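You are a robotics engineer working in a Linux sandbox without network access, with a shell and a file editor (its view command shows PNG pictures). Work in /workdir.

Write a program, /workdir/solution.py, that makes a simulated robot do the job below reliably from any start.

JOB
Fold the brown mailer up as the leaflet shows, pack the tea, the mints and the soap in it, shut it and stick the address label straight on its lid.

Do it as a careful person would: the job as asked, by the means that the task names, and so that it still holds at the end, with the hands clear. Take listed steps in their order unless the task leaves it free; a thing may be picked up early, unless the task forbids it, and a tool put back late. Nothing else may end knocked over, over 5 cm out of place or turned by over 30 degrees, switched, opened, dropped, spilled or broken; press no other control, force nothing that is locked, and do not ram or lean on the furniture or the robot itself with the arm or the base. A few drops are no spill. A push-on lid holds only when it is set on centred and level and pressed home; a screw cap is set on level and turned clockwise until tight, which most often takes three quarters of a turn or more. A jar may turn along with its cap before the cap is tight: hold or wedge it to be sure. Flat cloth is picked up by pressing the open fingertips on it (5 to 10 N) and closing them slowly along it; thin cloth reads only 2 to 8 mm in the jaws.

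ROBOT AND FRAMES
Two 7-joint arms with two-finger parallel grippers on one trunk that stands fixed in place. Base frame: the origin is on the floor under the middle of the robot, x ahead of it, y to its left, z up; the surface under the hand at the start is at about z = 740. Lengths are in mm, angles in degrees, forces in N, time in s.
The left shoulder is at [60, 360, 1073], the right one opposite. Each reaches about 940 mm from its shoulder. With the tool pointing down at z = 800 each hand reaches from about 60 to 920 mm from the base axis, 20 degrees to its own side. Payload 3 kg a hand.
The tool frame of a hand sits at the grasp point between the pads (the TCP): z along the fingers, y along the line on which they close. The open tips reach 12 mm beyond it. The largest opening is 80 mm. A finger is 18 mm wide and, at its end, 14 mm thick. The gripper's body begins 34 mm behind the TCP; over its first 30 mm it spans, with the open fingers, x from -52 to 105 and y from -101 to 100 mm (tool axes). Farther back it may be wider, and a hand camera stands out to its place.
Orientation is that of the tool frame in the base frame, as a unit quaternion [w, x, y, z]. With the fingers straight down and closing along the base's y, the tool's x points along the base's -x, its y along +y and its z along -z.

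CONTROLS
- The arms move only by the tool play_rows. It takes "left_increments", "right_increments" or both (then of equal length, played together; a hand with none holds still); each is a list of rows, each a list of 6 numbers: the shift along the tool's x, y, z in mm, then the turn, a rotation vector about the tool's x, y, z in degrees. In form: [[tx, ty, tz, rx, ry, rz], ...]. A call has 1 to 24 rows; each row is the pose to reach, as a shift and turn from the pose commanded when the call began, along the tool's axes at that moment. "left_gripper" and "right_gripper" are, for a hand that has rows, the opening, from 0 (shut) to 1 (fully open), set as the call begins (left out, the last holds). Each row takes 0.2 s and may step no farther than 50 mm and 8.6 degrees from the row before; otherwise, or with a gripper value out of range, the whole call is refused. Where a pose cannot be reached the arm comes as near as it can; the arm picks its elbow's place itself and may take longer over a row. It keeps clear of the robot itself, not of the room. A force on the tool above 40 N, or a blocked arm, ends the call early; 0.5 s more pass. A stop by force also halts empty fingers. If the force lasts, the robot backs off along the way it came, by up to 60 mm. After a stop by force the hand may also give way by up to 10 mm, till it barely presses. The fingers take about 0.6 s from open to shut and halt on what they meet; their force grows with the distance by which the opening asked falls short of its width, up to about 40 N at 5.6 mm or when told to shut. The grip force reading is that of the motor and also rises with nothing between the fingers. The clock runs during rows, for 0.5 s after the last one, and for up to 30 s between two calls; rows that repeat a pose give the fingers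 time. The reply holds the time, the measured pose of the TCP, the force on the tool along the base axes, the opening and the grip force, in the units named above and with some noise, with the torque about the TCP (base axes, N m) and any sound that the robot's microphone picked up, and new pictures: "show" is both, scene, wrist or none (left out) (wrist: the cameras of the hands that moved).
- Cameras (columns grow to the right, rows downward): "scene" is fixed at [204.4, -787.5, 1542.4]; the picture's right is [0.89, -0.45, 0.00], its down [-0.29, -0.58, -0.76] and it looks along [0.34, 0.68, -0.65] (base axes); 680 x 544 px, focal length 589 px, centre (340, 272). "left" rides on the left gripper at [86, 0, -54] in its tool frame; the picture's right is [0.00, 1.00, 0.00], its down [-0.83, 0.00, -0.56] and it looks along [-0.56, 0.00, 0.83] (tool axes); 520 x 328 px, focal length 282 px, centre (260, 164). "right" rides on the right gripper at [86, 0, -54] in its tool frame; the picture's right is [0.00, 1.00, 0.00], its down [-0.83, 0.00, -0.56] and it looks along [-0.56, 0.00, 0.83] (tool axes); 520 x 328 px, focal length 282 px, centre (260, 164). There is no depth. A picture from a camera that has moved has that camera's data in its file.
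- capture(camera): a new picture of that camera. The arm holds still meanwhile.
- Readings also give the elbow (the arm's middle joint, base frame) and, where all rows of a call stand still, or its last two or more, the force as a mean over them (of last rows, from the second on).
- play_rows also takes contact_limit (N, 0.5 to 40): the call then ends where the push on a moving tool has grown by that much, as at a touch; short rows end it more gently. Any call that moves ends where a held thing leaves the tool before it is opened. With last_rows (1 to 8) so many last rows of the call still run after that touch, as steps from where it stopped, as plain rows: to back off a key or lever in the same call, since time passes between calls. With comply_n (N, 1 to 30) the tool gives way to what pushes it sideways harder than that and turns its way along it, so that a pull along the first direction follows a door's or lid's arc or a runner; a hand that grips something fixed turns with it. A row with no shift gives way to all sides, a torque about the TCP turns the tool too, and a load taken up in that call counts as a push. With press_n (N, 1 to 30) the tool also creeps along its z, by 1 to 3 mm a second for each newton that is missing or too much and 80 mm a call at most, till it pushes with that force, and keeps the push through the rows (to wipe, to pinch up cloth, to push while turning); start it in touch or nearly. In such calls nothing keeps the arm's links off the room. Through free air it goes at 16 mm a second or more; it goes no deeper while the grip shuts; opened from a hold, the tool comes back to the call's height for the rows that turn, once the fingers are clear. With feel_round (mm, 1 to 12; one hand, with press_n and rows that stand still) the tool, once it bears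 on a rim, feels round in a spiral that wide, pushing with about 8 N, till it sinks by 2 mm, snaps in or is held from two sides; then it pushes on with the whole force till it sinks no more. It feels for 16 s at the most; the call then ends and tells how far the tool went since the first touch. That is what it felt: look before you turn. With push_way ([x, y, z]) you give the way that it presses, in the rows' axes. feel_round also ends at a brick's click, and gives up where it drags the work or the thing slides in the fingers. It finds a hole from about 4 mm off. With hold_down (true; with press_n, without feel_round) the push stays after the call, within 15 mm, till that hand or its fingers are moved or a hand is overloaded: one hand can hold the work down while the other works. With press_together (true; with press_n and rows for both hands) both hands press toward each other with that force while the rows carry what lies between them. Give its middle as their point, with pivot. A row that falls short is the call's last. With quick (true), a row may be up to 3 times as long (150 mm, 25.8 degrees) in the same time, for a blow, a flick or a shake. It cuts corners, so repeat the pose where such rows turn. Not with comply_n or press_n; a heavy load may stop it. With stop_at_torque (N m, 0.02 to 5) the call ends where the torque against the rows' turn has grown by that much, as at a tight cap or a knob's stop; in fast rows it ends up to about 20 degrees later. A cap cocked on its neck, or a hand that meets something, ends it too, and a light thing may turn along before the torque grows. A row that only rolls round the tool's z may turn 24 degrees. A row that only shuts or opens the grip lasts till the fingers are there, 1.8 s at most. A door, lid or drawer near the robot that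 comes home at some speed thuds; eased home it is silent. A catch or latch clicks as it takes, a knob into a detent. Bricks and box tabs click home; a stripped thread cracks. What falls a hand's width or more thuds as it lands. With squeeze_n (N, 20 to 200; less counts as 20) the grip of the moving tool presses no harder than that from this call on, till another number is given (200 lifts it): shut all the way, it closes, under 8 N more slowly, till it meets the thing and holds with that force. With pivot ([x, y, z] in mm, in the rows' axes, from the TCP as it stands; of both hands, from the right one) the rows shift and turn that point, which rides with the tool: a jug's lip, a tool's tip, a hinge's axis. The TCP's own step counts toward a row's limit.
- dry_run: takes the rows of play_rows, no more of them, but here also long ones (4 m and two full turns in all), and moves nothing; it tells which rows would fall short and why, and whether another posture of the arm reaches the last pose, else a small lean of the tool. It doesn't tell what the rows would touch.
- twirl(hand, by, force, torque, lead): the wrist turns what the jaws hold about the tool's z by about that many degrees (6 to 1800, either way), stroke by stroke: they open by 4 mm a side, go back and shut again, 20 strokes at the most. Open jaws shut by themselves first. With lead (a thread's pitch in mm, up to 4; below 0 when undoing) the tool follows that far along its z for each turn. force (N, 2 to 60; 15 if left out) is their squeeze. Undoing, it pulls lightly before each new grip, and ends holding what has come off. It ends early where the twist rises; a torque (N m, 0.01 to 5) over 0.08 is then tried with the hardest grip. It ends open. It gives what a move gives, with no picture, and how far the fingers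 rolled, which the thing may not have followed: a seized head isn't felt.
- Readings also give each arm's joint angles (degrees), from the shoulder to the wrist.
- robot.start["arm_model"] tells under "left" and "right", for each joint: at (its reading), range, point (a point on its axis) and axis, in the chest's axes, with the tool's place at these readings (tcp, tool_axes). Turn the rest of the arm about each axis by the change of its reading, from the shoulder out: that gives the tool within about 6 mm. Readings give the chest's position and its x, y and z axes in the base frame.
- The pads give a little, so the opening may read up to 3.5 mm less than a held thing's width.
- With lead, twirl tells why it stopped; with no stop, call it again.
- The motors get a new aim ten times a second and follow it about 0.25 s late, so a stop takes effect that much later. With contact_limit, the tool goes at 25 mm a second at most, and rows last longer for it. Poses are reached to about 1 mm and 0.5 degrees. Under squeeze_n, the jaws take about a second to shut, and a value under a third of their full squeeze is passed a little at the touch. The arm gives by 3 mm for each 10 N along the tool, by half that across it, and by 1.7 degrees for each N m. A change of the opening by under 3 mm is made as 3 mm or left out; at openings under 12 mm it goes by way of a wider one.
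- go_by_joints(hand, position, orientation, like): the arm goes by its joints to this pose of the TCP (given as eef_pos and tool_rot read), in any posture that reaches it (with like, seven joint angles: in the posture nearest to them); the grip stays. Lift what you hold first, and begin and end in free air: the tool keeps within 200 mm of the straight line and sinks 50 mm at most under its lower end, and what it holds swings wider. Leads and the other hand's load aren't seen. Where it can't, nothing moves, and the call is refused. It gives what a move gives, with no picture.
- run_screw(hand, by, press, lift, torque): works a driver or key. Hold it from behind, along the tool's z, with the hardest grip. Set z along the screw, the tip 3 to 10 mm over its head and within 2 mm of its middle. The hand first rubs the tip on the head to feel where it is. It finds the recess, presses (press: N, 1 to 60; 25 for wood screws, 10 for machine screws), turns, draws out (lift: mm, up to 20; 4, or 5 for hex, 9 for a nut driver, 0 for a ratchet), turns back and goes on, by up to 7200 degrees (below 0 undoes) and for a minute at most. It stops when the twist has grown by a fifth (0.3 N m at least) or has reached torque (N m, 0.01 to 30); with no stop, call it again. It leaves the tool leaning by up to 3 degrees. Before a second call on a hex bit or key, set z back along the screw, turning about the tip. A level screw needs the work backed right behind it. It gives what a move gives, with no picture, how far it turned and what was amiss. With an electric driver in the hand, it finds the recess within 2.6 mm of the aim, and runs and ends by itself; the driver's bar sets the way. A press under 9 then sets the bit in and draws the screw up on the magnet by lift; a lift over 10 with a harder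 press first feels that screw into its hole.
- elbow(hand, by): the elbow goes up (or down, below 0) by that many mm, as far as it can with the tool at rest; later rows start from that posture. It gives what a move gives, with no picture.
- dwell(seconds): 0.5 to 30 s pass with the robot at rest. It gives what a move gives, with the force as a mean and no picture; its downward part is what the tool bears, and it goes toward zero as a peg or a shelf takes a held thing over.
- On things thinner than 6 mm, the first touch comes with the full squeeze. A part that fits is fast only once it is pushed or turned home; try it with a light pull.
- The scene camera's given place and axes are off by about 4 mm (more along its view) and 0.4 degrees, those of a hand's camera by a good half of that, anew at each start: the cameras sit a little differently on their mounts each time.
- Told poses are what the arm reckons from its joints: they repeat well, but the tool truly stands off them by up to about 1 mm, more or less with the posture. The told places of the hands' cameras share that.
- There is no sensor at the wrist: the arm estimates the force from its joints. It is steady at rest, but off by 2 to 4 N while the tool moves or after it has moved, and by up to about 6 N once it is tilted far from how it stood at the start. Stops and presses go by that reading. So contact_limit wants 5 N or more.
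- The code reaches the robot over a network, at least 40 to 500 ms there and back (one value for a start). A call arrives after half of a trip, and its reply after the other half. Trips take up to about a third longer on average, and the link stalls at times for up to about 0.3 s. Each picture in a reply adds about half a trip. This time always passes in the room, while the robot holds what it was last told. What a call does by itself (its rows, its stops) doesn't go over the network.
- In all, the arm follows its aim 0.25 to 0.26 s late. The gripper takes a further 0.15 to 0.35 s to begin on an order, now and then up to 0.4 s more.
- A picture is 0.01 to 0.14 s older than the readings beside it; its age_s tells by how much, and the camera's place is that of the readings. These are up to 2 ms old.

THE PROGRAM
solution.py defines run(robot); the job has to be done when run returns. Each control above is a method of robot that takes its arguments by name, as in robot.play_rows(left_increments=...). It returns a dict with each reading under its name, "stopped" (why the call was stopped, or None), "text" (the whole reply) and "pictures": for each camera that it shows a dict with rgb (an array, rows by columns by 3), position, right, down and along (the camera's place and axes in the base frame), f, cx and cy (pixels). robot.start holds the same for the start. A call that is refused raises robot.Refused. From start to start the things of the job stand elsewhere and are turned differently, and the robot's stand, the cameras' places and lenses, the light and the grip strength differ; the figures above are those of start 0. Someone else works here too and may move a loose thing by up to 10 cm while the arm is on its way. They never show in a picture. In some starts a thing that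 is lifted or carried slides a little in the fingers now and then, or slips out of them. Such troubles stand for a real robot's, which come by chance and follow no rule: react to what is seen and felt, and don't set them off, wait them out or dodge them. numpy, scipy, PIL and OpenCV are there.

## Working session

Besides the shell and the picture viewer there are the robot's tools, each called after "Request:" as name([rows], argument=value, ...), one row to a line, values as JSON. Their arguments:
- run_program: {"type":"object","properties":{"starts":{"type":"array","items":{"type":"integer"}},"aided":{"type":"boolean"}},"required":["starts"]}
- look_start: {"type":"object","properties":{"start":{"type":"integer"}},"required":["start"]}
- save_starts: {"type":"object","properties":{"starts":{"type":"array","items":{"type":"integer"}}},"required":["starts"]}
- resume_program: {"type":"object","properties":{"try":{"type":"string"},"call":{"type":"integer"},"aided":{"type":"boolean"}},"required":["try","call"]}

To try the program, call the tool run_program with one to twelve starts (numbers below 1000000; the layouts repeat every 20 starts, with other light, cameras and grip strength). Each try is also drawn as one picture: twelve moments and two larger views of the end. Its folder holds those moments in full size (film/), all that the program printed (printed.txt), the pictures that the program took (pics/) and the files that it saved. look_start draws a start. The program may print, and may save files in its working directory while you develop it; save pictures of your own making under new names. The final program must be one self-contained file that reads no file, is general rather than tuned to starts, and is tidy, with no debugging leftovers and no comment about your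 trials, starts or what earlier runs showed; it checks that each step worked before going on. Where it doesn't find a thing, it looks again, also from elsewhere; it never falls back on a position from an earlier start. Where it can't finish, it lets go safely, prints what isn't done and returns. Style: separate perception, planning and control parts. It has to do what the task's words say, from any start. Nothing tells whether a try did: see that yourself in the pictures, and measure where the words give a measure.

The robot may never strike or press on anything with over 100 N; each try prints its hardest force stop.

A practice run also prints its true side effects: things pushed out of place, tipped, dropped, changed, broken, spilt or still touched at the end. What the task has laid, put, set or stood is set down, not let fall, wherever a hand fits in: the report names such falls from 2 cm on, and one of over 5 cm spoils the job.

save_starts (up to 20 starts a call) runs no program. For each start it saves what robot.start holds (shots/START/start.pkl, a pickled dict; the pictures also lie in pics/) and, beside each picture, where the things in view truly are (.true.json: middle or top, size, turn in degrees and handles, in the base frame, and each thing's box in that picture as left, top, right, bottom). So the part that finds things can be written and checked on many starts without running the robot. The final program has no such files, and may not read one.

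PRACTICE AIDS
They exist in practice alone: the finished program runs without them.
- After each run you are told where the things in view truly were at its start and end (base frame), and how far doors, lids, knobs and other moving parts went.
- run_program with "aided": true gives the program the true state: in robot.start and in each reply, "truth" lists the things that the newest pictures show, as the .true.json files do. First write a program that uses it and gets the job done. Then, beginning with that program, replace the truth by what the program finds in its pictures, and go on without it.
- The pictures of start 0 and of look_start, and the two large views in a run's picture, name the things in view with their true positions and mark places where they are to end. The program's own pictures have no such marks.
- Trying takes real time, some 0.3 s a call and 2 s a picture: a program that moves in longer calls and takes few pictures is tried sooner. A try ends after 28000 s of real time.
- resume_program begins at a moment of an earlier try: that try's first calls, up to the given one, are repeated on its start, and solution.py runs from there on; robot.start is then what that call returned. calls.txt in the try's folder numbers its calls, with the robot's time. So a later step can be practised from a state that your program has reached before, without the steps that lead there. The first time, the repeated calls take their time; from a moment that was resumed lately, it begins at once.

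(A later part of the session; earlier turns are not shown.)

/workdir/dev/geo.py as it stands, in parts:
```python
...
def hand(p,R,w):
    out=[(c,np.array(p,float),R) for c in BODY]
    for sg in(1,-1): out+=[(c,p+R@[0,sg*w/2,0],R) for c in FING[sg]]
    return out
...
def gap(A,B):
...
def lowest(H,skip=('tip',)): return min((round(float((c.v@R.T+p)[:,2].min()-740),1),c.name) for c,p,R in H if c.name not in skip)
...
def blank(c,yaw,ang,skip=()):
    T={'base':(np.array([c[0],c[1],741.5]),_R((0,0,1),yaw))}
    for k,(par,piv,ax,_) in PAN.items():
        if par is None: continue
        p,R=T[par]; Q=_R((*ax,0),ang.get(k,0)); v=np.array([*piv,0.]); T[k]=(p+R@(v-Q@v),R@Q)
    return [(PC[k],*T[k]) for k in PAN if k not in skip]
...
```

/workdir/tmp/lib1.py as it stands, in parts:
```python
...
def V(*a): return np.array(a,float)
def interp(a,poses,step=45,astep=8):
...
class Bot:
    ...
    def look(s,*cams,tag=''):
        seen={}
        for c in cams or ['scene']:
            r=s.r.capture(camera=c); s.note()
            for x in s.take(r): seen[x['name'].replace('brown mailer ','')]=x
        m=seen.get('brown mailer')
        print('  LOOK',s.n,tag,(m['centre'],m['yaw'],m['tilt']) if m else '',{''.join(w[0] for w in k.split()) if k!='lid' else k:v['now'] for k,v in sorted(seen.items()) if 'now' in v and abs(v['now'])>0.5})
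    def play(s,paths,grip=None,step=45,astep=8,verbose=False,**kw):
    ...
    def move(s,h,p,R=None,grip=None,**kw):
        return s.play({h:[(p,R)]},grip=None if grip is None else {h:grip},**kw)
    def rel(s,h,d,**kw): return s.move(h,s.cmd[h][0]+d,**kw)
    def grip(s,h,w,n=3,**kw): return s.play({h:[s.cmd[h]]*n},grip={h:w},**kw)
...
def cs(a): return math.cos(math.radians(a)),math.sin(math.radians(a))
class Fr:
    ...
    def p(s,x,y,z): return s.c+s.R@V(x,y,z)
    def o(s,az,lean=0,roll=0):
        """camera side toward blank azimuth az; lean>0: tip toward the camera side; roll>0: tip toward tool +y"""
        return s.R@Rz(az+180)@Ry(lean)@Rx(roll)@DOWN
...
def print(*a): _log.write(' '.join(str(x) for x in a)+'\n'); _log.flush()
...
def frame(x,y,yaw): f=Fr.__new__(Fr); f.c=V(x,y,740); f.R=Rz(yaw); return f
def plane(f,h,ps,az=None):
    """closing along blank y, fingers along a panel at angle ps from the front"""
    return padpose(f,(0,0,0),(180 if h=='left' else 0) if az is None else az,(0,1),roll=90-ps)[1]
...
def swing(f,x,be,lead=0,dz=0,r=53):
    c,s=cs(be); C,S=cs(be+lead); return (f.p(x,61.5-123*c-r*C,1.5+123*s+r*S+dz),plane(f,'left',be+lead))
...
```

Request:
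resume_program(try="032_start9", call=42, aided=true)

```text
start 9: the program ran to its end; ended at 82 s after 16 calls; force stops 0; side effects: wo box front is still touched; picture: runs/036_start9/film.png
truly, at the start (base frame, mm): brown mailer middle [424.0, -83.0, 741.0], turned -100.0 degrees; tea middle [649.0, 225.0, 750.0], turned 138.0 degrees; brown mailer inside top [428.0, -83.0, 743.0], turned -100.0 degrees; mints middle [349.0, 289.0, 749.0], turned -126.0 degrees; soap middle [568.0, 356.0, 750.0], turned -34.0 degrees; address label middle [539.0, -387.0, 815.0], turned -125.0 degrees; brown mailer left inner wall middle [460.0, 121.0, 741.0], turned to 0.0 degrees (shut 90.0, open 0.0); brown mailer left wall top middle [453.0, 87.0, 741.0], turned to 0.0 degrees (shut 90.0, open 0.0); brown mailer left outer wall middle [447.0, 51.0, 741.0], turned to 0.0 degrees (shut 90.0, open 0.0); brown mailer left back ear middle [537.0, 27.0, 741.0], turned to 0.0 degrees (shut 90.0, open 0.0); brown mailer right lid wing middle [588.0, -229.0, 741.0], turned to 0.0 degrees (shut 90.0, open 0.0); brown mailer left front ear middle [354.0, 59.0, 741.0], turned to -0.0 degrees (shut 90.0, open 0.0); brown mailer lid middle [607.0, -115.0, 741.0], turned to -0.0 degrees (shut 90.0, open 0.0); brown mailer tuck flap middle [695.0, -130.0, 741.0], turned to -0.0 degrees (shut 90.0, open 0.0); label feeder middle [573.0, -411.0, 777.0], turned -125.0 degrees; brown mailer right back ear middle [493.0, -224.0, 741.0], turned to 0.0 degrees (shut 90.0, open 0.0)
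truly, at the end (base frame, mm): brown mailer middle [439.0, -38.0, 742.0], turned -99.0 degrees; brown mailer inside top [443.0, -39.0, 743.0], turned -99.0 degrees; address label middle [539.0, -387.0, 815.0], turned -125.0 degrees; brown mailer left front ear middle [387.0, 99.0, 771.0], turned to 0.0 degrees (shut 90.0, open 0.0); brown mailer front wall middle [366.0, -26.0, 772.0], turned to 68.0 degrees (shut 90.0, open 0.0); brown mailer left outer wall middle [461.0, 96.0, 742.0], turned to 0.4 degrees (shut 90.0, open 0.0); brown mailer left back ear middle [538.0, 74.0, 766.0], turned to 0.1 degrees (shut 90.0, open 0.0); brown mailer back wall middle [519.0, -52.0, 768.0], turned to 53.2 degrees (shut 90.0, open 0.0); brown mailer right front ear middle [346.0, -152.0, 771.0], turned to 0.0 degrees (shut 90.0, open 0.0); brown mailer left lid wing middle [593.0, 54.0, 842.0], turned to 0.3 degrees (shut 90.0, open 0.0); brown mailer right outer wall middle [417.0, -173.0, 742.0], turned to 0.0 degrees (shut 90.0, open 0.0); brown mailer lid middle [574.0, -61.0, 841.0], turned to -0.2 degrees (shut 90.0, open 0.0); label feeder middle [573.0, -411.0, 777.0], turned -125.0 degrees; brown mailer right back ear middle [497.0, -177.0, 766.0], turned to 0.0 degrees (shut 90.0, open 0.0); brown mailer right wall top middle [411.0, -208.0, 742.0], turned to 0.0 degrees (shut 90.0, open 0.0); brown mailer right lid wing middle [555.0, -175.0, 842.0], turned to 0.1 degrees (shut 90.0, open 0.0)
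truly, parts that move: brown mailer left inner wall turns from 90 (shut) to 0 (open) degrees: 0 at the start, 0 to 0 on the way, -0 at the end; brown mailer left wall top turns from 90 (shut) to 0 (open) degrees: 0 at the start, 0 to 0 on the way, 0 at the end; brown mailer left outer wall turns from 90 (shut) to 0 (open) degrees: 0 at the start, -3.9 to 0.5 on the way, 0.4 at the end; brown mailer left back ear turns from 90 (shut) to 0 (open) degrees: 0 at the start, -0.5 to 0.1 on the way, 0.1 at the end; brown mailer right lid wing turns from 90 (shut) to 0 (open) degrees: 0 at the start, 0 to 0.1 on the way, 0.1 at the end; brown mailer left front ear turns from 90 (shut) to 0 (open) degrees: -0 at the start, -0 to -0 on the way, 0 at the end; brown mailer lid turns from 90 (shut) to 0 (open) degrees: -0 at the start, -0.2 to 4.6 on the way, -0.2 at the end; brown mailer tuck flap turns from 90 (shut) to 0 (open) degrees: -0 at the start, -0 to -0 on the way, -0 at the end
```

```bash
cd /workdir; cut -c1-200 runs/036*/log.txt
```

```text
   #43 left p=[632.2   4.6 865.8] err=[-0.1 -1.   5.3] rerr=[-0.1  0.6  0. ] F=[-0.7, 1.1, 11.6] w=3.1 g=30.6
  LOOK 44 140 ([543.0, -56.0, 784.0], -99.0, 139) {'bw': 137.4, 'fw': -12.4, 'low': -2.2, 'lid': 2.1}
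   #45 left p=[640.    3.7 859.8] err=[ 0.  -0.7  9.6] rerr=[-0.3  0.5 -0. ] F=[3.4, -0.7, 18.1] w=4.2 g=30.6
  LOOK 46 146 ([546.0, -56.0, 784.0], -99.0, 143) {'bw': 138.8, 'fw': -12.6, 'low': -3.9, 'lid': 4.6}
   #47 left p=[503.8  25.2 916.7] err=[-0.1 -0.7  1.3] rerr=[-0.  -0.3 -0.2] F=[0.6, -2.0, 2.7] w=2.9 g=31.2
  LOOK 48 88 ([496.0, -48.0, 803.0], -99.0, 88) {'bw': 88.4, 'fw': -0.6, 'row': -1.0}
   #49 left p=[417.9  38.7 889.9] err=[ 0.  -0.8  0.1] rerr=[-0.2 -0.  -0.5] F=[2.2, -1.6, 1.6] w=2.9 g=31.0
  LOOK 50 58 ([466.0, -43.0, 794.0], -99.0, 57) {'bw': 61.2, 'fw': 0.6}
   #51 left p=[380.3  45.1 792.7] err=[ 0.9 -0.5  1. ] rerr=[-0.3 -0.3 -0.4] F=[1.4, -2.1, 3.6] w=2.9 g=30.6
  LOOK 52 0 ([440.0, -39.0, 742.0], -99.0, 0) {'bw': 60.8, 'fw': 78.4}
   #53 left p=[421.3  38.1 783.1] err=[ 0.6 -1.   2.8] rerr=[-0.3 -0.6 -0.3] F=[-1.1, 1.8, 11.2] w=2.9 g=31.0
  LOOK 54 128 ([439.0, -39.0, 741.0], -99.0, 0) {'bw': 39.8, 'fw': 127.7}
   #55 left p=[378.   45.3 792.9] err=[ 0.4 -0.6  0.6] rerr=[-0.3 -0.3 -0.3] F=[0.9, -2.0, 1.8] w=2.9 g=30.9
  LOOK 56 78 ([438.0, -38.0, 741.0], -99.0, 0) {'bw': 53.1, 'fw': 77.3}
  LOOK 58 open ([439.0, -38.0, 742.0], -99.0, 0) {'bw': 53.2, 'fw': 68.0}
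```

```bash
cd /workdir; ./mk 036 48 <<'E'
def run(robot):
    b=Bot(robot); f=frame(437.5,-39.5,-99); X=-75
    S=lambda a,ps,dz:swing(f,X,a,ps-a,dz=dz)
    b.grip('left',12,n=5); b.look(tag='open')
    for a in (84,80,76,72,68,64,60):
        b.play({'left':[S(a,a,0)]*2}); b.look(tag=str(a))
    for a in (75,90,105,120,133):
        b.play({'left':[S(a,min(a,124),0)]*2},step=10); b.look(tag=str(a))
    for a in (120,105,90,80,72,64):
        b.play({'left':[S(a,min(a,124),0)]*2},step=10); b.look(tag=str(a))
E
sed -i 's/if .now. in v and abs(v\[.now.\])>0.5/if "now" in v and abs(v["now"])>0.15/' tmp/lib1.py solution.py; grep -n 'abs(v' solution.py | cut -c150-; python dev/fake.py 9
```

```text
 in sorted(seen.items()) if "now" in v and abs(v["now"])>0.15})
calls 86 flagged 0
```

Request:
resume_program(try="036_start9", call=48, aided=true)

```text
start 9: the program ran to its end; ended at 100 s after 38 calls; force stops 0; side effects: wo box front is still touched; picture: runs/037_start9/film.png
truly, at the start (base frame, mm): brown mailer middle [424.0, -83.0, 741.0], turned -100.0 degrees; tea middle [649.0, 225.0, 750.0], turned 138.0 degrees; brown mailer inside top [428.0, -83.0, 743.0], turned -100.0 degrees; mints middle [349.0, 289.0, 749.0], turned -126.0 degrees; soap middle [568.0, 356.0, 750.0], turned -34.0 degrees; address label middle [539.0, -387.0, 815.0], turned -125.0 degrees; brown mailer left inner wall middle [460.0, 121.0, 741.0], turned to 0.0 degrees (shut 90.0, open 0.0); brown mailer left wall top middle [453.0, 87.0, 741.0], turned to 0.0 degrees (shut 90.0, open 0.0); brown mailer left outer wall middle [447.0, 51.0, 741.0], turned to 0.0 degrees (shut 90.0, open 0.0); brown mailer left back ear middle [537.0, 27.0, 741.0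], turned to 0.0 degrees (shut 90.0, open 0.0); brown mailer right lid wing middle [588.0, -229.0, 741.0], turned to 0.0 degrees (shut 90.0, open 0.0); brown mailer left front ear middle [354.0, 59.0, 741.0], turned to -0.0 degrees (shut 90.0, open 0.0); brown mailer lid middle [607.0, -115.0, 741.0], turned to -0.0 degrees (shut 90.0, open 0.0); brown mailer tuck flap middle [695.0, -130.0, 741.0], turned to -0.0 degrees (shut 90.0, open 0.0); label feeder middle [573.0, -411.0, 777.0], turned -125.0 degrees; brown mailer right back ear middle [493.0, -224.0, 741.0], turned to 0.0 degrees (shut 90.0, open 0.0)
truly, at the end (base frame, mm): brown mailer middle [507.0, -35.0, 792.0], turned -108.0 degrees; tea middle [649.0, 225.0, 750.0], turned 138.0 degrees; brown mailer inside top [510.0, -36.0, 789.0], turned -108.0 degrees; mints middle [349.0, 289.0, 749.0], turned -126.0 degrees; address label middle [539.0, -387.0, 815.0], turned -125.0 degrees; brown mailer front wall middle [454.0, -18.0, 867.0], turned to 0.3 degrees (shut 90.0, open 0.0); brown mailer left front ear middle [495.0, 103.0, 866.0], turned to 0.0 degrees (shut 90.0, open 0.0); brown mailer right front ear middle [415.0, -139.0, 867.0], turned to 0.0 degrees (shut 90.0, open 0.0); brown mailer left inner wall middle [572.0, 162.0, 792.0], turned to -0.0 degrees (shut 90.0, open 0.0); brown mailer back wall middle [572.0, -57.0, 746.0], turned to 60.4 degrees (shut 90.0, open 0.0); brown mailer right outer wall middle [464.0, -164.0, 792.0], turned to -0.3 degrees (shut 90.0, open 0.0); label feeder middle [573.0, -411.0, 777.0], turned -125.0 degrees; brown mailer left back ear middle [611.0, 65.0, 746.0], turned to 0.1 degrees (shut 90.0, open 0.0); brown mailer right inner wall middle [442.0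, -232.0, 792.0], turned to 0.0 degrees (shut 90.0, open 0.0); brown mailer right wall top middle [453.0, -198.0, 792.0], turned to 0.0 degrees (shut 90.0, open 0.0); brown mailer right back ear middle [531.0, -177.0, 746.0], turned to 0.2 degrees (shut 90.0, open 0.0)
truly, parts that move: brown mailer left inner wall turns from 90 (shut) to 0 (open) degrees: 0 at the start, 0 to 0 on the way, -0 at the end; brown mailer left wall top turns from 90 (shut) to 0 (open) degrees: 0 at the start, 0 to 0 on the way, 0 at the end; brown mailer left outer wall turns from 90 (shut) to 0 (open) degrees: 0 at the start, -3.9 to 0.1 on the way, -0.1 at the end; brown mailer left back ear turns from 90 (shut) to 0 (open) degrees: 0 at the start, -0.5 to 0.1 on the way, 0.1 at the end; brown mailer right lid wing turns from 90 (shut) to 0 (open) degrees: 0 at the start, 0 to 0.1 on the way, 0.1 at the end; brown mailer left front ear turns from 90 (shut) to 0 (open) degrees: -0 at the start, -0 to -0 on the way, 0 at the end; brown mailer lid turns from 90 (shut) to 0 (open) degrees: -0 at the start, -0 to 4.6 on the way, 0.4 at the end; brown mailer tuck flap turns from 90 (shut) to 0 (open) degrees: -0 at the start, -0 to -0 on the way, -0 at the end
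```

```bash
cd /workdir; cut -c1-200 runs/037*/log.txt
```

```text
  LOOK 50 open ([495.0, -48.0, 803.0], -99.0, 87) {'bw': 86.7, 'fw': -0.5, 'llw': 0.3, 'lid': 0.2, 'row': -1.0}
  LOOK 52 84 ([490.0, -47.0, 803.0], -99.0, 83) {'bw': 82.5, 'fw': -0.5, 'llw': 0.3, 'lid': 0.2, 'row': -1.0}
  LOOK 54 80 ([486.0, -46.0, 802.0], -99.0, 79) {'bw': 78.6, 'fw': -0.5, 'llw': 0.3, 'lid': 0.3, 'row': -1.0}
  LOOK 56 76 ([482.0, -45.0, 801.0], -100.0, 75) {'bw': 74.5, 'fw': -0.5, 'llw': 0.3, 'lid': 0.3, 'row': -1.0}
  LOOK 58 72 ([481.0, -45.0, 801.0], -100.0, 73) {'bw': 73.1, 'fw': -0.5, 'llw': 0.3, 'lid': 0.3, 'row': -1.0}
  LOOK 60 68 ([477.0, -44.0, 800.0], -100.0, 69) {'bw': 69.1, 'fw': -0.5, 'llw': 0.3, 'lid': 0.3, 'row': -0.9}
  LOOK 62 64 ([472.0, -43.0, 798.0], -99.0, 66) {'bw': 65.2, 'fw': -0.5, 'llw': 0.3, 'lid': 0.3, 'row': -0.7}
  LOOK 64 60 ([468.0, -43.0, 796.0], -99.0, 62) {'bw': 61.5, 'fw': -0.5, 'llw': 0.3, 'lid': 0.3, 'row': -0.4}
  LOOK 66 75 ([481.0, -44.0, 801.0], -100.0, 74) {'bw': 73.6, 'fw': -0.5, 'llw': 0.3, 'lid': 0.3, 'row': -0.4}
  LOOK 68 90 ([504.0, -43.0, 803.0], -103.0, 84) {'bw': 83.1, 'fw': -0.5, 'llw': 0.3, 'lid': 0.5, 'row': -0.4}
  LOOK 70 105 ([532.0, -43.0, 803.0], -111.0, 89) {'bw': 88.9, 'llw': 0.3, 'lid': 0.4, 'row': -0.4}
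  LOOK 72 120 ([549.0, -45.0, 802.0], -113.0, 104) {'bw': 103.1, 'fw': 1.0, 'llw': 0.3, 'lid': 0.6, 'row': -0.4}
  LOOK 74 133 ([558.0, -48.0, 796.0], -107.0, 118) {'bw': 117.4, 'llw': 0.3, 'lid': 0.4, 'row': -0.4}
  LOOK 76 120 ([555.0, -45.0, 803.0], -110.0, 102) {'bw': 100.6, 'fw': 0.2, 'llw': 0.3, 'lid': 1.3, 'row': -0.4}
  LOOK 78 105 ([539.0, -44.0, 815.0], -109.0, 87) {'bw': 83.4, 'fw': 0.3, 'llw': 0.3, 'lid': 1.3, 'row': -0.4}
  LOOK 80 90 ([526.0, -41.0, 801.0], -109.0, 73) {'bw': 72.5, 'fw': 0.3, 'llw': 0.3, 'lid': 0.4, 'row': -0.4}
  LOOK 82 80 ([517.0, -38.0, 797.0], -108.0, 64) {'bw': 63.6, 'fw': 0.3, 'rbe': 0.2, 'row': -0.3}
  LOOK 84 72 ([510.0, -36.0, 794.0], -108.0, 58) {'bw': 61.1, 'fw': 0.3, 'rbe': 0.2, 'row': -0.3}
  LOOK 86 64 ([507.0, -35.0, 792.0], -108.0, 54) {'bw': 60.4, 'fw': 0.3, 'rbe': 0.2, 'row': -0.3}
```

```bash
cd /workdir
./mk 036 44 <<'E'
def run(robot):
    b=Bot(robot); f=frame(437.5,-39.5,-99); X=-75
    R=f.o(-90,-15)
    def tp(a,d=64): c,s=cs(a); return (f.p(60,61.5-d*c-1.5*s,1.5+d*s-1.5*c)-R@V(-8.8,0,12.2),R)
    b.play({'right':[(tp(120)[0]+V(0,-60,100),R),tp(120)]},grip={'right':0}); b.play({'right':[tp(a) for a in range(122,141,2)]},verbose=True); b.look(tag='touch')
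    b.grip('left',40,n=4); b.rel('left',b.cmd['left'][1]@V(0,0,-50)); b.look(tag='L out')
    for a in (148,156,164,172):
        b.play({'right':[tp(x) for x in np.arange(a-7,a+1,1)]},verbose=True); b.look(tag=str(a))
    b.move('left',f.p(-300,100,300),f.o(180))
    b.play({'right':[tp(x) for x in np.arange(168,100,-4)]},verbose=True); b.look(tag='104')
    b.play({'right':[tp(x) for x in np.arange(100,70,-4)]},verbose=True); b.look(tag='72')
E
python dev/fake.py 9 "f.show(1,(437.5,-39.5),-99,{},views=((270,10),))"
```

```text
calls 63 flagged 2
[call 59] gap (127.7, 'body', 'cable') low (165.7, 'body', 'left') short 243.1 {'l': [9, 88, 138, 28, -127, 124, -59]}
[call 49] gap (48.3, 'tip', 'body') low (118.0, 'body', 'left') short 14.7 {'l': [17, 74, 38, 28, -21, 114, -63]}
```

```bash
cd /workdir; python - <<'E'
s=open('solution.py').read()
s=s.replace("b.rel('left',b.cmd['left'][1]@V(0,0,-50))","b.rel('left',f.R@V(-125,-15,0))").replace("b.move('left',f.p(-300,100,300),f.o(180))","b.move('left',f.p(-330,0,200),f.o(180))")
open('solution.py','w').write(s)
E
python dev/fake.py 9
```

```text
calls 63 flagged 0
```

Request:
resume_program(try="036_start9", call=44, aided=true)

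```text
start 9: the program crashed; ended at 81 s after 11 calls; force stops 1, the hardest at 44 N; side effects: wo box is still touched; picture: runs/038_start9/film.png
truly, at the start (base frame, mm): brown mailer middle [424.0, -83.0, 741.0], turned -100.0 degrees; tea middle [649.0, 225.0, 750.0], turned 138.0 degrees; brown mailer inside top [428.0, -83.0, 743.0], turned -100.0 degrees; mints middle [349.0, 289.0, 749.0], turned -126.0 degrees; soap middle [568.0, 356.0, 750.0], turned -34.0 degrees; address label middle [539.0, -387.0, 815.0], turned -125.0 degrees; brown mailer left inner wall middle [460.0, 121.0, 741.0], turned to 0.0 degrees (shut 90.0, open 0.0); brown mailer left wall top middle [453.0, 87.0, 741.0], turned to 0.0 degrees (shut 90.0, open 0.0); brown mailer left outer wall middle [447.0, 51.0, 741.0], turned to 0.0 degrees (shut 90.0, open 0.0); brown mailer left back ear middle [537.0, 27.0, 741.0], turned to 0.0 degrees (shut 90.0, open 0.0); brown mailer right lid wing middle [588.0, -229.0, 741.0], turned to 0.0 degrees (shut 90.0, open 0.0); brown mailer left front ear middle [354.0, 59.0, 741.0], turned to -0.0 degrees (shut 90.0, open 0.0); brown mailer lid middle [607.0, -115.0, 741.0], turned to -0.0 degrees (shut 90.0, open 0.0); brown mailer tuck flap middle [695.0, -130.0, 741.0], turned to -0.0 degrees (shut 90.0, open 0.0); label feeder middle [573.0, -411.0, 777.0], turned -125.0 degrees; brown mailer right back ear middle [493.0, -224.0, 741.0], turned to 0.0 degrees (shut 90.0, open 0.0)
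truly, at the end (base frame, mm): brown mailer middle [559.0, -58.0, 787.0], turned -97.0 degrees; tea middle [649.0, 225.0, 750.0], turned 138.0 degrees; brown mailer inside top [557.0, -58.0, 783.0], turned -97.0 degrees; soap middle [568.0, 356.0, 750.0], turned -34.0 degrees; address label middle [539.0, -387.0, 815.0], turned -125.0 degrees; brown mailer left front ear middle [637.0, 61.0, 855.0], turned to -0.0 degrees (shut 90.0, open 0.0); brown mailer back wall middle [550.0, -57.0, 742.0], turned to 132.8 degrees (shut 90.0, open 0.0); brown mailer right outer wall middle [543.0, -193.0, 787.0], turned to -0.5 degrees (shut 90.0, open 0.0); brown mailer right back ear middle [533.0, -183.0, 742.0], turned to -0.0 degrees (shut 90.0, open 0.0); brown mailer left inner wall middle [583.0, 148.0, 787.0], turned to -0.0 degrees (shut 90.0, open 0.0); brown mailer left wall top middle [579.0, 113.0, 787.0], turned to 0.0 degrees (shut 90.0, open 0.0); brown mailer left outer wall middle [575.0, 77.0, 787.0], turned to -0.5 degrees (shut 90.0, open 0.0); brown mailer right wall top middle [538.0, -228.0, 787.0], turned to 0.0 degrees (shut 90.0, open 0.0); brown mailer front wall middle [623.0, -65.0, 855.0], turned to -0.8 degrees (shut 90.0, open 0.0); brown mailer right front ear middle [607.0, -192.0, 855.0], turned to -0.0 degrees (shut 90.0, open 0.0); brown mailer right lid wing middle [628.0, -183.0, 742.0], turned to 0.2 degrees (shut 90.0, open 0.0)
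truly, parts that move: brown mailer left inner wall turns from 90 (shut) to 0 (open) degrees: 0 at the start, 0 to 0 on the way, -0 at the end; brown mailer left wall top turns from 90 (shut) to 0 (open) degrees: 0 at the start, 0 to 0 on the way, 0 at the end; brown mailer left outer wall turns from 90 (shut) to 0 (open) degrees: 0 at the start, -2.4 to 0 on the way, -0.5 at the end; brown mailer left back ear turns from 90 (shut) to 0 (open) degrees: 0 at the start, -0.2 to 0.1 on the way, -0.2 at the end; brown mailer right lid wing turns from 90 (shut) to 0 (open) degrees: 0 at the start, 0 to 0.2 on the way, 0.2 at the end; brown mailer left front ear turns from 90 (shut) to 0 (open) degrees: -0 at the start, -0 to -0 on the way, -0 at the end; brown mailer lid turns from 90 (shut) to 0 (open) degrees: -0 at the start, -0 to 5.4 on the way, 5.4 at the end; brown mailer tuck flap turns from 90 (shut) to 0 (open) degrees: -0 at the start, -0 to -0 on the way, -0 at the end
Traceback (most recent call last):
  File "solution.py", line 137, in run
    b.play({'right':[tp(x) for x in np.arange(a-7,a+1,1)]},verbose=True); b.look(tag=str(a))
    ~~~~~~^^^^^^^^^^^^^^^^^^^^^^^^^^^^^^^^^^^^^^^^^^^^^^^^^^^^^^^^^^^^^^
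  File "solution.py", line 65, in play
    raise RuntimeError('short')
RuntimeError: short
```

```bash
cd /workdir; cut -c1-200 runs/038*/log.txt
```

```text
   #46 right p=[ 523.  -114.4  795.4] err=[-1.8 -0.3  2.1] rerr=[-0.1 -0.2 -0.1] F=[-8.0, -1.5, 4.3] w=0.0 g=24.3
  LOOK 47 touch ([544.0, -56.0, 784.0], -99.0, 140) {'bw': 137.2, 'fw': -12.8, 'low': -2.4, 'lid': 2.5, 'rbe': -0.9, 'row': -1.5}
  LOOK 50 L out ([545.0, -55.0, 785.0], -98.0, 136) {'bw': 135.5, 'fw': -0.8, 'low': -1.7, 'row': -1.6}
   #51 right p=[ 529.2 -114.2  794.5] err=[-1.   0.7  8.3] rerr=[ 0.1 -0.7 -0.1] F=[-9.2, -2.2, 16.7] w=0.0 g=24.4
  LOOK 52 148 ([549.0, -55.0, 784.0], -98.0, 139) {'bw': 137.4, 'fw': -0.8, 'low': -1.8, 'rbe': -0.2, 'row': -2.3}
   #53 right p=[ 533.6 -114.7  794.3] err=[-0.9  0.9 15.9] rerr=[ 0.1 -1.3 -0.2] F=[-13.4, -7.1, 34.7] w=0.0 g=24.3
  LOOK 54 156 ([553.0, -56.0, 784.0], -98.0, 144) {'bw': 138.8, 'fw': -0.8, 'low': -1.8, 'lid': 5.4, 'rbe': -0.7, 'rlw': 0.2, 'row': -3.6}
   TXT ['stopped in row 3 (right hand): the force on the tool passed its limit at 44 N (the readings are from after the stop); the commanded pose is now the measured one']
   #55 right p=[ 536.5 -114.4  793.3] err=[-1.2  1.7 23.2] rerr=[ 0.1 -1.5 -0.2] F=[-2.6, -0.1, 2.1] w=2.3 g=0.0
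```

```bash
cd /workdir
cat >> tmp/lib1.py <<'E'
def rotax(ax,d): return Rot.from_rotvec(np.array(ax,float)*d,degrees=True).as_matrix()
def rectp(x0,x1,y0,y1): return [(x0,y0),(x1,y0),(x1,y1),(x0,y1)]
PAN={'base':(None,None,None,rectp(-103,103,-61.5,61.5)),
 'fw':('base',(0,-61.5),(-1,0),rectp(-101,101,-126.7,-61.5)),'bw':('base',(0,61.5),(1,0),rectp(-101,101,61.5,126.6)),
 'lid':('bw',(0,126.6),(1,0),rectp(-93,93,126.6,246)),'tf':('lid',(0,246.1),(1,0),[(-87.3,246),(87.3,246),(87.3,285),(82,298),(68,304),(-68,304),(-82,298),(-87.3,285)])}
for k,sg in(('r',1),('l',-1)):
    m=lambda P,sy=1:[(sg*x,sy*y) for x,y in P]; ax=(0,-sg)
    ear=[(101,65),(154,65),(157.5,68.5),(157.5,109),(133,123),(101,125)]
    PAN[k+'fe']=('fw',(sg*99.9,0),ax,m(ear,-1)); PAN[k+'be']=('bw',(sg*99.9,0),ax,m(ear))
    PAN[k+'ow']=('base',(sg*103.2,0),ax,m(rectp(103.2,168.3,-63,63))); PAN[k+'wt']=(k+'ow',(sg*168.3,0),ax,m(rectp(168.3,175,-59.3,59.3)))
    PAN[k+'iw']=(k+'wt',(sg*175,0),ax,m([(175,-59),(238.3,-56.3),(238.3,56.3),(175,59)]))
    PAN[k+'lw']=('lid',(sg*92,0),ax,m([(93,129.5),(100,129.5),(112,135),(125,146),(137,161),(148,179),(148,220),(93,239)]))
def panel(f,k,A):
    par,piv,ax,_=PAN[k]
    if par is None: return f.p(0,0,1.5),f.R
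    p,R=panel(f,par,A); Q=rotax((*ax,0),A.get(k,0)); v=V(*piv,0); return p+R@(v-Q@v),R@Q
def fingerpts(w):
    z=np.arange(12.2,-34,-1.);o=np.interp(-z,[5,22],[14.2,26]);i=np.interp(-z,[5,5.1,22],[0,8,12]);x=np.interp(-z,[5,22],[8.8,10.5])
    return np.vstack([np.c_[a*x,s*(w/2+y),z] for a in(-1,1) for s in(-1,1) for y in(o,i)])
def touch(f,k,A,xy,R,w=0,ref=(0,0,12.2),side=-1,press=0):
    """pose whose point ref lies over xy of panel k and whose fingers just touch its outer (side=-1) face"""
    import cv2
    o,Q=panel(f,k,A); P=(fingerpts(w)-ref)@R.T@Q+V(*xy,0); poly=np.array(PAN[k][3],np.float32)
    ins=np.array([cv2.pointPolygonTest(poly,(float(a),float(c)),False)>=0 for a,c,_ in P])
    d=1.5-press-(side*P[ins,2]).min()
    return o+Q@V(*xy,side*d)-R@V(*ref),R
def tuck(f,h,x,th,dz=0,r=230): c,s=cs(th); return (f.p(x,61.5+r*c,1.5+r*s+dz),plane(f,h,180-th))
E
./mk 036 52 <<'E'
def run(robot):
    b=Bot(robot); f=frame(439.5,-39,-99); X=-75
    S=lambda ps,dz:swing(f,X,0,ps,dz=dz)
    b.play({'left':[S(a,-3) for a in range(85,121,5)]},verbose=True); b.look(tag='120')
    R=f.o(0)
    def ed(a,dz=0): c,s=cs(a); return (f.p(70,-61.5-65.2*c,1.5+65.2*s-1.5*c+12.2+dz),R)
    b.play({'right':[ed(120,80),ed(120,6)]},grip={'right':0}); b.play({'right':[ed(120,-3)]},step=1.5,verbose=True)
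    b.grip('left',36,n=3); b.look(tag='L open')
    b.play({'right':[ed(a,-4) for a in range(122,139,2)]},verbose=True); b.look(tag='138')
    b.play({'right':[ed(a,-3) for a in range(135,119,-3)]},verbose=True); b.play({'left':[S(120,0)]}); b.grip('left',0,n=4,verbose=True); b.look(tag='repinch')
    b.play({'right':[ed(120,30),(f.p(150,-110,100),R),(f.p(143,-105,42),R)]})
    b.play({'left':[S(a,-2) for a in range(115,89,-5)]+[S(90,-7)]},verbose=True); b.look(tag='90')
    E=lambda a:touch(f,'rfe',{'fw':90,'rfe':a},(143,-90),R)
    b.play({'right':[E(a) for a in range(-6,91,6)]},verbose=True); b.look(tag='ear 90')
    b.play({'right':[E(a) for a in range(95,171,5)]},verbose=True); b.look(tag='ear 170')
    b.play({'right':[E(a) for a in range(160,69,-10)]},verbose=True); b.look(tag='ear back')
    b.rel('right',V(0,0,70)); b.play({'left':[S(a,-1) for a in (85,80,77)]}); b.grip('left',30,n=4); b.rel('left',V(0,0,50)); b.look(tag='free')
E
python dev/fake.py 9
```

```text
calls 78 flagged 0
```

Request:
resume_program(try="036_start9", call=52, aided=true)

```text
start 9: the program ran to its end; ended at 112 s after 26 calls; force stops 0; side effects: none; picture: runs/039_start9/film.png
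truly, at the start (base frame, mm): brown mailer middle [424.0, -83.0, 741.0], turned -100.0 degrees; tea middle [649.0, 225.0, 750.0], turned 138.0 degrees; brown mailer inside top [428.0, -83.0, 743.0], turned -100.0 degrees; mints middle [349.0, 289.0, 749.0], turned -126.0 degrees; soap middle [568.0, 356.0, 750.0], turned -34.0 degrees; address label middle [539.0, -387.0, 815.0], turned -125.0 degrees; brown mailer left inner wall middle [460.0, 121.0, 741.0], turned to 0.0 degrees (shut 90.0, open 0.0); brown mailer left wall top middle [453.0, 87.0, 741.0], turned to 0.0 degrees (shut 90.0, open 0.0); brown mailer left outer wall middle [447.0, 51.0, 741.0], turned to 0.0 degrees (shut 90.0, open 0.0); brown mailer left back ear middle [537.0, 27.0, 741.0], turned to 0.0 degrees (shut 90.0, open 0.0); brown mailer right lid wing middle [588.0, -229.0, 741.0], turned to 0.0 degrees (shut 90.0, open 0.0); brown mailer left front ear middle [354.0, 59.0, 741.0], turned to -0.0 degrees (shut 90.0, open 0.0); brown mailer lid middle [607.0, -115.0, 741.0], turned to -0.0 degrees (shut 90.0, open 0.0); brown mailer tuck flap middle [695.0, -130.0, 741.0], turned to -0.0 degrees (shut 90.0, open 0.0); label feeder middle [573.0, -411.0, 777.0], turned -125.0 degrees; brown mailer right back ear middle [493.0, -224.0, 741.0], turned to 0.0 degrees (shut 90.0, open 0.0)
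truly, at the end (base frame, mm): brown mailer middle [441.0, -37.0, 741.0], turned -99.0 degrees; tea middle [649.0, 225.0, 750.0], turned 138.0 degrees; brown mailer inside top [445.0, -38.0, 743.0], turned -99.0 degrees; soap middle [568.0, 356.0, 750.0], turned -34.0 degrees; address label middle [539.0, -387.0, 815.0], turned -125.0 degrees; brown mailer right front ear middle [384.0, -130.0, 778.0], turned to 88.0 degrees (shut 90.0, open 0.0); brown mailer left front ear middle [393.0, 100.0, 772.0], turned to -1.3 degrees (shut 90.0, open 0.0); brown mailer front wall middle [373.0, -26.0, 773.0], turned to 76.4 degrees (shut 90.0, open 0.0); brown mailer right outer wall middle [420.0, -171.0, 742.0], turned to 0.2 degrees (shut 90.0, open 0.0); brown mailer right wall top middle [414.0, -207.0, 742.0], turned to -0.0 degrees (shut 90.0, open 0.0); brown mailer right back ear middle [497.0, -175.0, 769.0], turned to 0.0 degrees (shut 90.0, open 0.0); brown mailer right inner wall middle [409.0, -242.0, 742.0], turned to -0.0 degrees (shut 90.0, open 0.0); brown mailer left outer wall middle [463.0, 97.0, 742.0], turned to 0.0 degrees (shut 90.0, open 0.0); brown mailer right lid wing middle [543.0, -171.0, 852.0], turned to 0.1 degrees (shut 90.0, open 0.0); brown mailer left back ear middle [537.0, 77.0, 769.0], turned to 0.1 degrees (shut 90.0, open 0.0); brown mailer back wall middle [517.0, -49.0, 770.0], turned to 61.2 degrees (shut 90.0, open 0.0)
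truly, parts that move: brown mailer left inner wall turns from 90 (shut) to 0 (open) degrees: 0 at the start, 0 to 0 on the way, 0 at the end; brown mailer left wall top turns from 90 (shut) to 0 (open) degrees: 0 at the start, 0 to 0.1 on the way, 0.1 at the end; brown mailer left outer wall turns from 90 (shut) to 0 (open) degrees: 0 at the start, 0 to 0.5 on the way, 0 at the end; brown mailer left back ear turns from 90 (shut) to 0 (open) degrees: 0 at the start, 0 to 0.1 on the way, 0.1 at the end; brown mailer right lid wing turns from 90 (shut) to 0 (open) degrees: 0 at the start, 0 to 0.1 on the way, 0.1 at the end; brown mailer left front ear turns from 90 (shut) to 0 (open) degrees: -0 at the start, -3.3 to -0 on the way, -1.3 at the end; brown mailer lid turns from 90 (shut) to 0 (open) degrees: -0 at the start, -0 to 0.2 on the way, 0.1 at the end; brown mailer tuck flap turns from 90 (shut) to 0 (open) degrees: -0 at the start, -0 to -0 on the way, -0 at the end
```

```bash
cd /workdir; cut -c1-200 runs/039*/log.txt
```

```text
   #53 left p=[417.5  39.4 787. ] err=[ 0.8 -1.2  2.6] rerr=[-0.2  0.2 -0.3] F=[1.6, 2.8, 11.6] w=2.9 g=30.6
  LOOK 54 120 ([440.0, -38.0, 741.0], -99.0, 0) {'bw': 61.0, 'fw': 120.4, 'llw': 0.3}
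   #56 right p=[ 399.6 -104.1  810. ] err=[-0.4 -0.5  2.1] rerr=[ 0.   0.  -0.1] F=[-2.1, -1.0, 4.8] w=0.0 g=24.0
  LOOK 58 L open ([440.0, -38.0, 741.0], -99.0, 0) {'bw': 61.0, 'fw': 120.9}
   #59 right p=[ 414.7 -105.5  797.9] err=[-1.   0.6  3.5] rerr=[ 0.  0. -0.] F=[-3.6, -0.1, 6.8] w=0.0 g=24.0
  LOOK 60 138 ([440.0, -37.0, 742.0], -99.0, 0) {'bw': 61.0, 'fw': 137.9, 'lfe': -3.3, 'rfe': -3.3}
   #61 right p=[ 400.3 -103.   809.6] err=[0.3 0.6 1.7] rerr=[ 0.1 -0.1 -0.1] F=[-0.3, -0.5, 3.2] w=0.0 g=24.3
   #63 left p=[417.4  39.3 787.5] err=[ 0.7 -1.3  0.1] rerr=[-0.1  0.3 -0.1] F=[-1.7, 0.3, 2.2] w=2.9 g=30.9
  LOOK 64 repinch ([440.0, -37.0, 741.0], -99.0, 0) {'bw': 61.0, 'fw': 121.0, 'lfe': -1.3, 'rfe': -1.3, 'row': 0.2}
   #66 left p=[391.5  43.6 795. ] err=[ 1.  -1.1  7.5] rerr=[-0.2 -0.1 -0.1] F=[-1.8, 2.6, 22.0] w=2.9 g=31.6
  LOOK 67 90 ([441.0, -37.0, 742.0], -99.0, 0) {'bw': 61.1, 'fw': 90.0, 'lfe': -1.3, 'rfe': -1.3, 'row': 0.2}
   #68 right p=[ 403.3 -146.8  782.8] err=[-0.5 -0.3  0.6] rerr=[ 0.   0.  -0.1] F=[-1.5, -0.8, -0.8] w=0.0 g=24.1
  LOOK 69 ear 90 ([441.0, -37.0, 742.0], -99.0, 0) {'bw': 61.1, 'fw': 90.1, 'lfe': -1.3, 'rfe': 86.5, 'row': 0.2}
   #70 right p=[399.9 -95.3 782.6] err=[-0.4 -0.   0.4] rerr=[ 0.   0.2 -0.1] F=[0.2, -0.8, -1.0] w=0.0 g=24.0
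  LOOK 71 ear 170 ([441.0, -37.0, 742.0], -99.0, 0) {'bw': 61.1, 'fw': 89.9, 'lfe': -1.3, 'rfe': 169.9, 'row': 0.2}
   #72 right p=[ 392.7 -162.4  782.3] err=[-0.6  0.1  0.1] rerr=[ 0.2 -0.  -0.1] F=[-1.2, 1.2, -0.8] w=0.0 g=24.7
  LOOK 73 ear back ([441.0, -38.0, 742.0], -99.0, 0) {'fw': 90.0, 'lfe': -1.3, 'rfe': 88.1, 'row': 0.2}
  LOOK 78 free ([441.0, -37.0, 741.0], -99.0, 0) {'bw': 61.2, 'fw': 76.4, 'lfe': -1.3, 'rfe': 88.0, 'row': 0.2}
```

```bash
cd /workdir
cat > dev/opt.py <<'E'
import sys,os; sys.path+=['/workdir/dev','/workdir/tmp']
os.chdir('/tmp'); import builtins; exec(open('/workdir/tmp/lib1.py').read()); print=builtins.print; os.chdir('/workdir')
import geo
def clear(f,A,p,R,w,contact=(),others=()):
    B=geo.blank(f.c,math.degrees(math.atan2(f.R[1,0],f.R[0,0])),A); H=geo.hand(p,R,w)
    body,fing=H[:6],H[6:]
    o=[geo.gap(body,B),geo.gap(fing,[x for x in B if x[0].name not in contact]),geo.lowest(H)]
    for O in others: o.append(geo.gap(H,O))
    return min(o)
E
cat > tmp/s1.py <<'E'
exec(open('/workdir/dev/opt.py').read())
import itertools,time
f=frame(441,-37,-90); L=geo.hand(*tuck(f,'left',-50,90),3)
for ph in (-5,15,35,55,75,95,120,145,170):
    A={'fw':76,'rfe':88,'bw':90,'rbe':ph}; res=[]
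    for az,lean,roll in itertools.product((0,-30,-60,-90),(-45,-30,-15,0),(-30,-15,0,15)):
        if ph>90 and az>-50 or ph<20 and az<-40: continue
        R=f.o(az,lean,roll)
        p,R=touch(f,'rbe',A,(143,95),R)
        res.append((clear(f,A,p,R,0,('rbe',),[L]),az,lean,roll))
    res.sort(reverse=True); print(ph,res[:5])
E
time python tmp/s1.py
```

```text
-5 [((12.0, 'body', 'rlw'), 0, -30, 15), ((6.7, 'cam'), 0, -45, 15), ((6.5, 'cam', 'riw'), -30, -45, 0), ((4.5, 'cam', 'riw'), -30, -45, 15), ((2.0, 'lamp', 'rlw'), 0, -30, 0)]
15 [((4.5, 'lamp', 'rlw'), 0, -45, 15), ((4.3, 'lamp', 'rlw'), 0, -45, -15), ((4.0, 'lamp', 'rlw'), 0, -45, 0), ((2.9, 'lamp', 'rlw'), -30, -30, 15), ((2.9, 'lamp', 'rlw'), -30, -45, 15)]
35 [((11.0, 'lamp', 'rlw'), 0, -30, -30), ((6.2, 'lamp', 'rlw'), -30, -45, 0), ((5.8, 'cam', 'riw'), -30, -45, 15), ((5.3, 'lamp', 'rlw'), 0, -45, -15), ((4.5, 'lamp', 'rlw'), 0, -30, -15)]
55 [((12.4, 'body', 'rlw'), 0, -30, -30), ((9.9, 'body', 'rlw'), 0, -30, -15), ((7.0, 'cam', 'riw'), 0, -45, 0), ((6.7, 'lamp', 'rlw'), 0, -30, 0), ((6.6, 'cam', 'riw'), -30, -45, 0)]
75 [((9.8, 'body', 'rfe'), -90, -30, 15), ((6.9, 'body', 'fw'), -30, -30, 0), ((6.5, 'cam', 'riw'), 0, -45, 0), ((6.1, 'body', 'rfe'), -90, -30, 0), ((5.4, 'body', 'rfe'), -30, -45, 0)]
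95 [((6.0, 'lamp', 'rlw'), -60, -30, 15), ((6.0, 'lamp', 'rlw'), -90, -15, 0), ((5.2, 'shank', 'rfe'), -90, -30, 15), ((5.2, 'lamp', 'rlw'), -90, -15, 15), ((4.5, 'cam', 'fw'), -90, -15, -15)]
120 [((7.5, 'lamp', 'rlw'), -90, -15, 0), ((6.2, 'body', 'fw'), -60, -15, -15), ((5.9, 'cam', 'fw'), -90, -15, -15), ((5.7, 'lamp', 'rlw'), -90, -15, 15), ((4.8, 'shank', 'rfe'), -60, -30, 15)]
145 [((4.8, 'body', 'rlw'), -60, -30, 0), ((1.1, 'lamp', 'lid'), -90, -15, 0), ((-0.1, 'lamp', 'lid'), -90, -15, -15), ((-0.6, 'body', 'rfe'), -60, -45, 15), ((-0.8, 'body', 'rfe'), -60, -45, 0)]
170 [((2.1, 'lamp', 'lid'), -60, -45, 15), ((-1.4, 'cam', 'rfe'), -60, -45, 0), ((-5.7, 'body', 'rlw'), -60, -15, -30), ((-8.2, 'cam', 'fw'), -90, -45, -15), ((-8.6, 'cam', 'fw'), -90, -45, 0)]
real	0m8.414s
user	0m8.365s
sys	0m0.184s
```

```bash
cd /workdir; cat >> dev/opt.py <<'E'
def descend(knots,X,steps,score,samples,iters=8,lo=None,hi=None,smooth=None):
    X=np.array(X,float); steps=np.array(steps,float)
    val=lambda X,t:score(t,[np.interp(t,knots,X[:,j]) for j in range(X.shape[1])])
    def cost(X,i):
        a,c=knots[max(i-1,0)],knots[min(i+1,len(knots)-1)]
        v=np.array([val(X,t)[0] for t in samples if a<=t<=c])
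        return np.exp(-v/4).sum()+(0 if smooth is None else ((np.diff(X,axis=0)*smooth)**2/np.diff(knots)[:,None]).sum())
    for it in range(iters):
        for i in range(len(knots)):
            c0=cost(X,i)
            for j in np.nonzero(steps)[0]:
                for sg in(1,-1):
                    Y=X.copy(); Y[i,j]+=sg*steps[j]
                    if lo is not None: Y=np.clip(Y,lo,hi)
                    if (Y==X).all(): continue
                    c=cost(Y,i)
                    if c<c0: X,c0=Y,c; break
        if it%3==2: steps/=2
    for k,x in zip(knots,X): print(k,x.round(1).tolist())
    print([(t,)+val(X,t) for t in samples]); return X
E
cat > tmp/s1.py <<'E'
exec(open('/workdir/dev/opt.py').read())
f=frame(441,-37,-90)
def score(ph,x):
    az,lean,roll,v,th=x; u=min(45,61.5-(v-33)*.571-12)
    A={'fw':76,'rfe':88,'bw':th,'rbe':ph}; p,R=touch(f,'rbe',A,(100+v,61.5+u),f.o(az,lean,roll))
    return clear(f,A,p,R,0,('rbe',),[geo.hand(*tuck(f,'left',-50,th),3)])
K=[-8,25,55,85,120,162]
X=[(0,-35,0,49,85),(-10,-40,0,49,85),(-20,-32,-15,48,82),(-60,-25,0,45,76),(-85,-15,0,42,72),(-90,-18,0,42,72)]
descend(K,X,(10,6,8,4,4),score,[-8,3,14,25,40,55,70,85,102,120,141,162],iters=9,lo=(-120,-60,-30,36,72),hi=(30,20,30,50,90),smooth=np.array([.02,.03,.03,.03,.05]))
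E
time python tmp/s1.py
```

```text
-8 [30.0, -47.0, -4.0, 50.0, 90.0]
25 [0.0, -49.0, 0.0, 50.0, 81.0]
55 [-12.5, -39.5, -3.0, 50.0, 72.0]
85 [-40.0, -29.5, 6.0, 48.0, 72.0]
120 [-77.5, -12.0, -6.0, 44.0, 72.0]
162 [-90.0, -19.5, 0.0, 46.0, 72.0]
[(-8, 12.0, 'lamp', 'rlw'), (3, 9.8, 'lamp', 'rlw'), (14, 8.6, 'lamp', 'rlw'), (25, 9.7, 'cam'), (40, 16.2, 'lamp', 'rlw'), (55, 24.6, 'cam', 'riw'), (70, 21.1, 'body', 'fw'), (85, 21.1, 'body', 'rlw'), (102, 21.6, 'shank', 'rfe'), (120, 19.2, 'lamp', 'rlw'), (141, 15.4, 'cam', 'rfe'), (162, 12.7, 'lamp', 'lid')]
real	0m47.255s
user	0m46.503s
sys	0m0.889s
```

```bash
cd /workdir; cat > tmp/s1.py <<'E'
exec(open('/workdir/dev/opt.py').read())
f=frame(441,-37,-90)
def score(ph,x):
    az,lean,roll,v,th,w=x; u=min(45,61.5-(v-33)*.571-12)
    A={'fw':76,'rfe':88,'bw':th,'rbe':ph}; p,R=touch(f,'rbe',A,(100+v,61.5+u),f.o(az,lean,roll),w,ref=(0,-w/2-3,12.2))
    return clear(f,A,p,R,w,('rbe',),[geo.hand(*tuck(f,'left',-50,th),3)])
K=[-8,45,90,125,162]
X=[(0,-25,0,46,85,70),(-40,-15,0,46,85,70),(-85,-10,0,45,76,70),(-90,-12,0,42,72,70),(-90,-18,0,42,72,70)]
descend(K,X,(10,6,8,4,4,0),score,[-8,8,25,45,60,75,90,107,125,143,162],iters=7,lo=(-120,-28,-20,36,72,70),hi=(30,20,20,47,90,70),smooth=np.array([.02,.03,.03,.03,.05,0]))
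E
time python tmp/s1.py
```

```text
-8 [10.0, -28.0, 8.0, 47.0, 89.0, 70.0]
45 [-30.0, -28.0, -8.0, 47.0, 89.0, 70.0]
90 [-82.5, -16.0, 10.0, 47.0, 72.0, 70.0]
125 [-80.0, -12.0, 4.0, 47.0, 72.0, 70.0]
162 [-82.5, -18.0, -8.0, 43.0, 72.0, 70.0]
[(-8, 14.2, 'body', 'rlw'), (8, 20.4, 'body', 'rlw'), (25, 5.0, 'lamp', 'rlw'), (45, 5.7, 'lamp', 'rlw'), (60, 10.4, 'lamp', 'rlw'), (75, 17.7, 'shank', 'rfe'), (90, 17.8, 'cam', 'fw'), (107, 19.2, 'cam', 'fw'), (125, 19.7, 'lamp', 'lid'), (143, 16.0, 'cam', 'fw'), (162, 9.5, 'tip', 'bw')]
real	0m34.904s
user	0m33.786s
sys	0m1.276s
```

```bash
cd /workdir; python - <<'E'
s=open('tmp/s1.py').read()
s=s[:s.index('K=[')]+'''K=[-8,35,65,95,130,162]
X=[(5,-25,0,46,88,80),(0,-25,0,46,85,80),(-30,-22,0,46,80,80),(-75,-12,0,45,74,70),(-85,-12,0,44,72,60),(-90,-18,0,43,72,50)]
descend(K,X,(10,6,8,4,4,0),score,[-8,8,22,35,45,55,65,80,95,112,130,146,162],iters=7,lo=(-120,-28,-15,36,72,0),hi=(30,20,15,47,90,80),smooth=np.array([.02,.03,.03,.03,.05,0]))
'''
open('tmp/s1.py','w').write(s)
E
time python tmp/s1.py
```

```text
-8 [12.5, -28.0, -8.0, 47.0, 90.0, 80.0]
35 [15.0, -28.0, 15.0, 47.0, 90.0, 80.0]
65 [-30.0, -28.0, -4.0, 47.0, 76.0, 80.0]
95 [-62.5, -13.5, 4.0, 47.0, 72.0, 70.0]
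130 [-67.5, -12.0, 0.0, 47.0, 72.0, 60.0]
162 [-85.0, -19.5, 0.0, 47.0, 72.0, 50.0]
[(-8, 14.8, 'body', 'rlw'), (8, 10.1, 'body', 'rlw'), (22, 7.6, 'body', 'rlw'), (35, 2.6, 'body', 'rlw'), (45, 2.8, 'body', 'rlw'), (55, 1.5, 'tip', 'rfe'), (65, 1.8, 'shank', 'rfe'), (80, 18.7, 'shank', 'fw'), (95, 25.6, 'tip', 'bw'), (112, 21.3, 'cam', 'fw'), (130, 18.8, 'tip', 'bw'), (146, 14.6, 'cam', 'fw'), (162, 10.2, 'tip', 'bw')]
real	0m38.540s
user	0m38.165s
sys	0m0.552s
```

```bash
cd /workdir; python - <<'E'
s=open('tmp/s1.py').read()
s=s[:s.index('K=[')]+'''K=[-8,20,45,90,130,162]
X=[(5,-28,0,47,88,80),(-8,-30,-4,47,88,80),(-35,-33,-8,47,85,80),(-78,-15,4,47,74,80),(-80,-12,0,46,72,60),(-88,-18,0,44,72,50)]
descend(K,X,(8,4,6,4,4,0),score,[-8,6,20,32,45,60,75,90,110,130,146,162],iters=7,lo=(-120,-35,-15,36,72,0),hi=(30,20,15,48,90,80),smooth=np.array([.02,.03,.03,.03,.05,0]))
'''
open('tmp/s1.py','w').write(s)
E
time python tmp/s1.py
```

```text
-8 [5.0, -35.0, 9.0, 48.0, 85.0, 80.0]
20 [0.0, -35.0, -1.0, 44.0, 82.0, 80.0]
45 [-35.0, -35.0, -8.0, 43.0, 79.0, 80.0]
90 [-70.0, -16.0, 11.5, 48.0, 74.0, 80.0]
130 [-68.0, -9.0, 0.0, 48.0, 72.0, 60.0]
162 [-90.0, -22.0, 0.0, 44.0, 72.0, 50.0]
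[(-8, 20.4, 'body', 'rlw'), (6, 21.9, 'tip', 'riw'), (20, 15.2, 'body', 'rlw'), (32, 14.1, 'lamp', 'rlw'), (45, 12.2, 'tip', 'row'), (60, 16.8, 'body', 'rfe'), (75, 23.9, 'body', 'rfe'), (90, 25.7, 'cam', 'fw'), (110, 22.5, 'cam', 'fw'), (130, 18.6, 'lamp', 'lid'), (146, 15.2, 'cam', 'fw'), (162, 10.1, 'tip', 'bw')]
real	0m40.515s
user	0m39.963s
sys	0m0.695s
```

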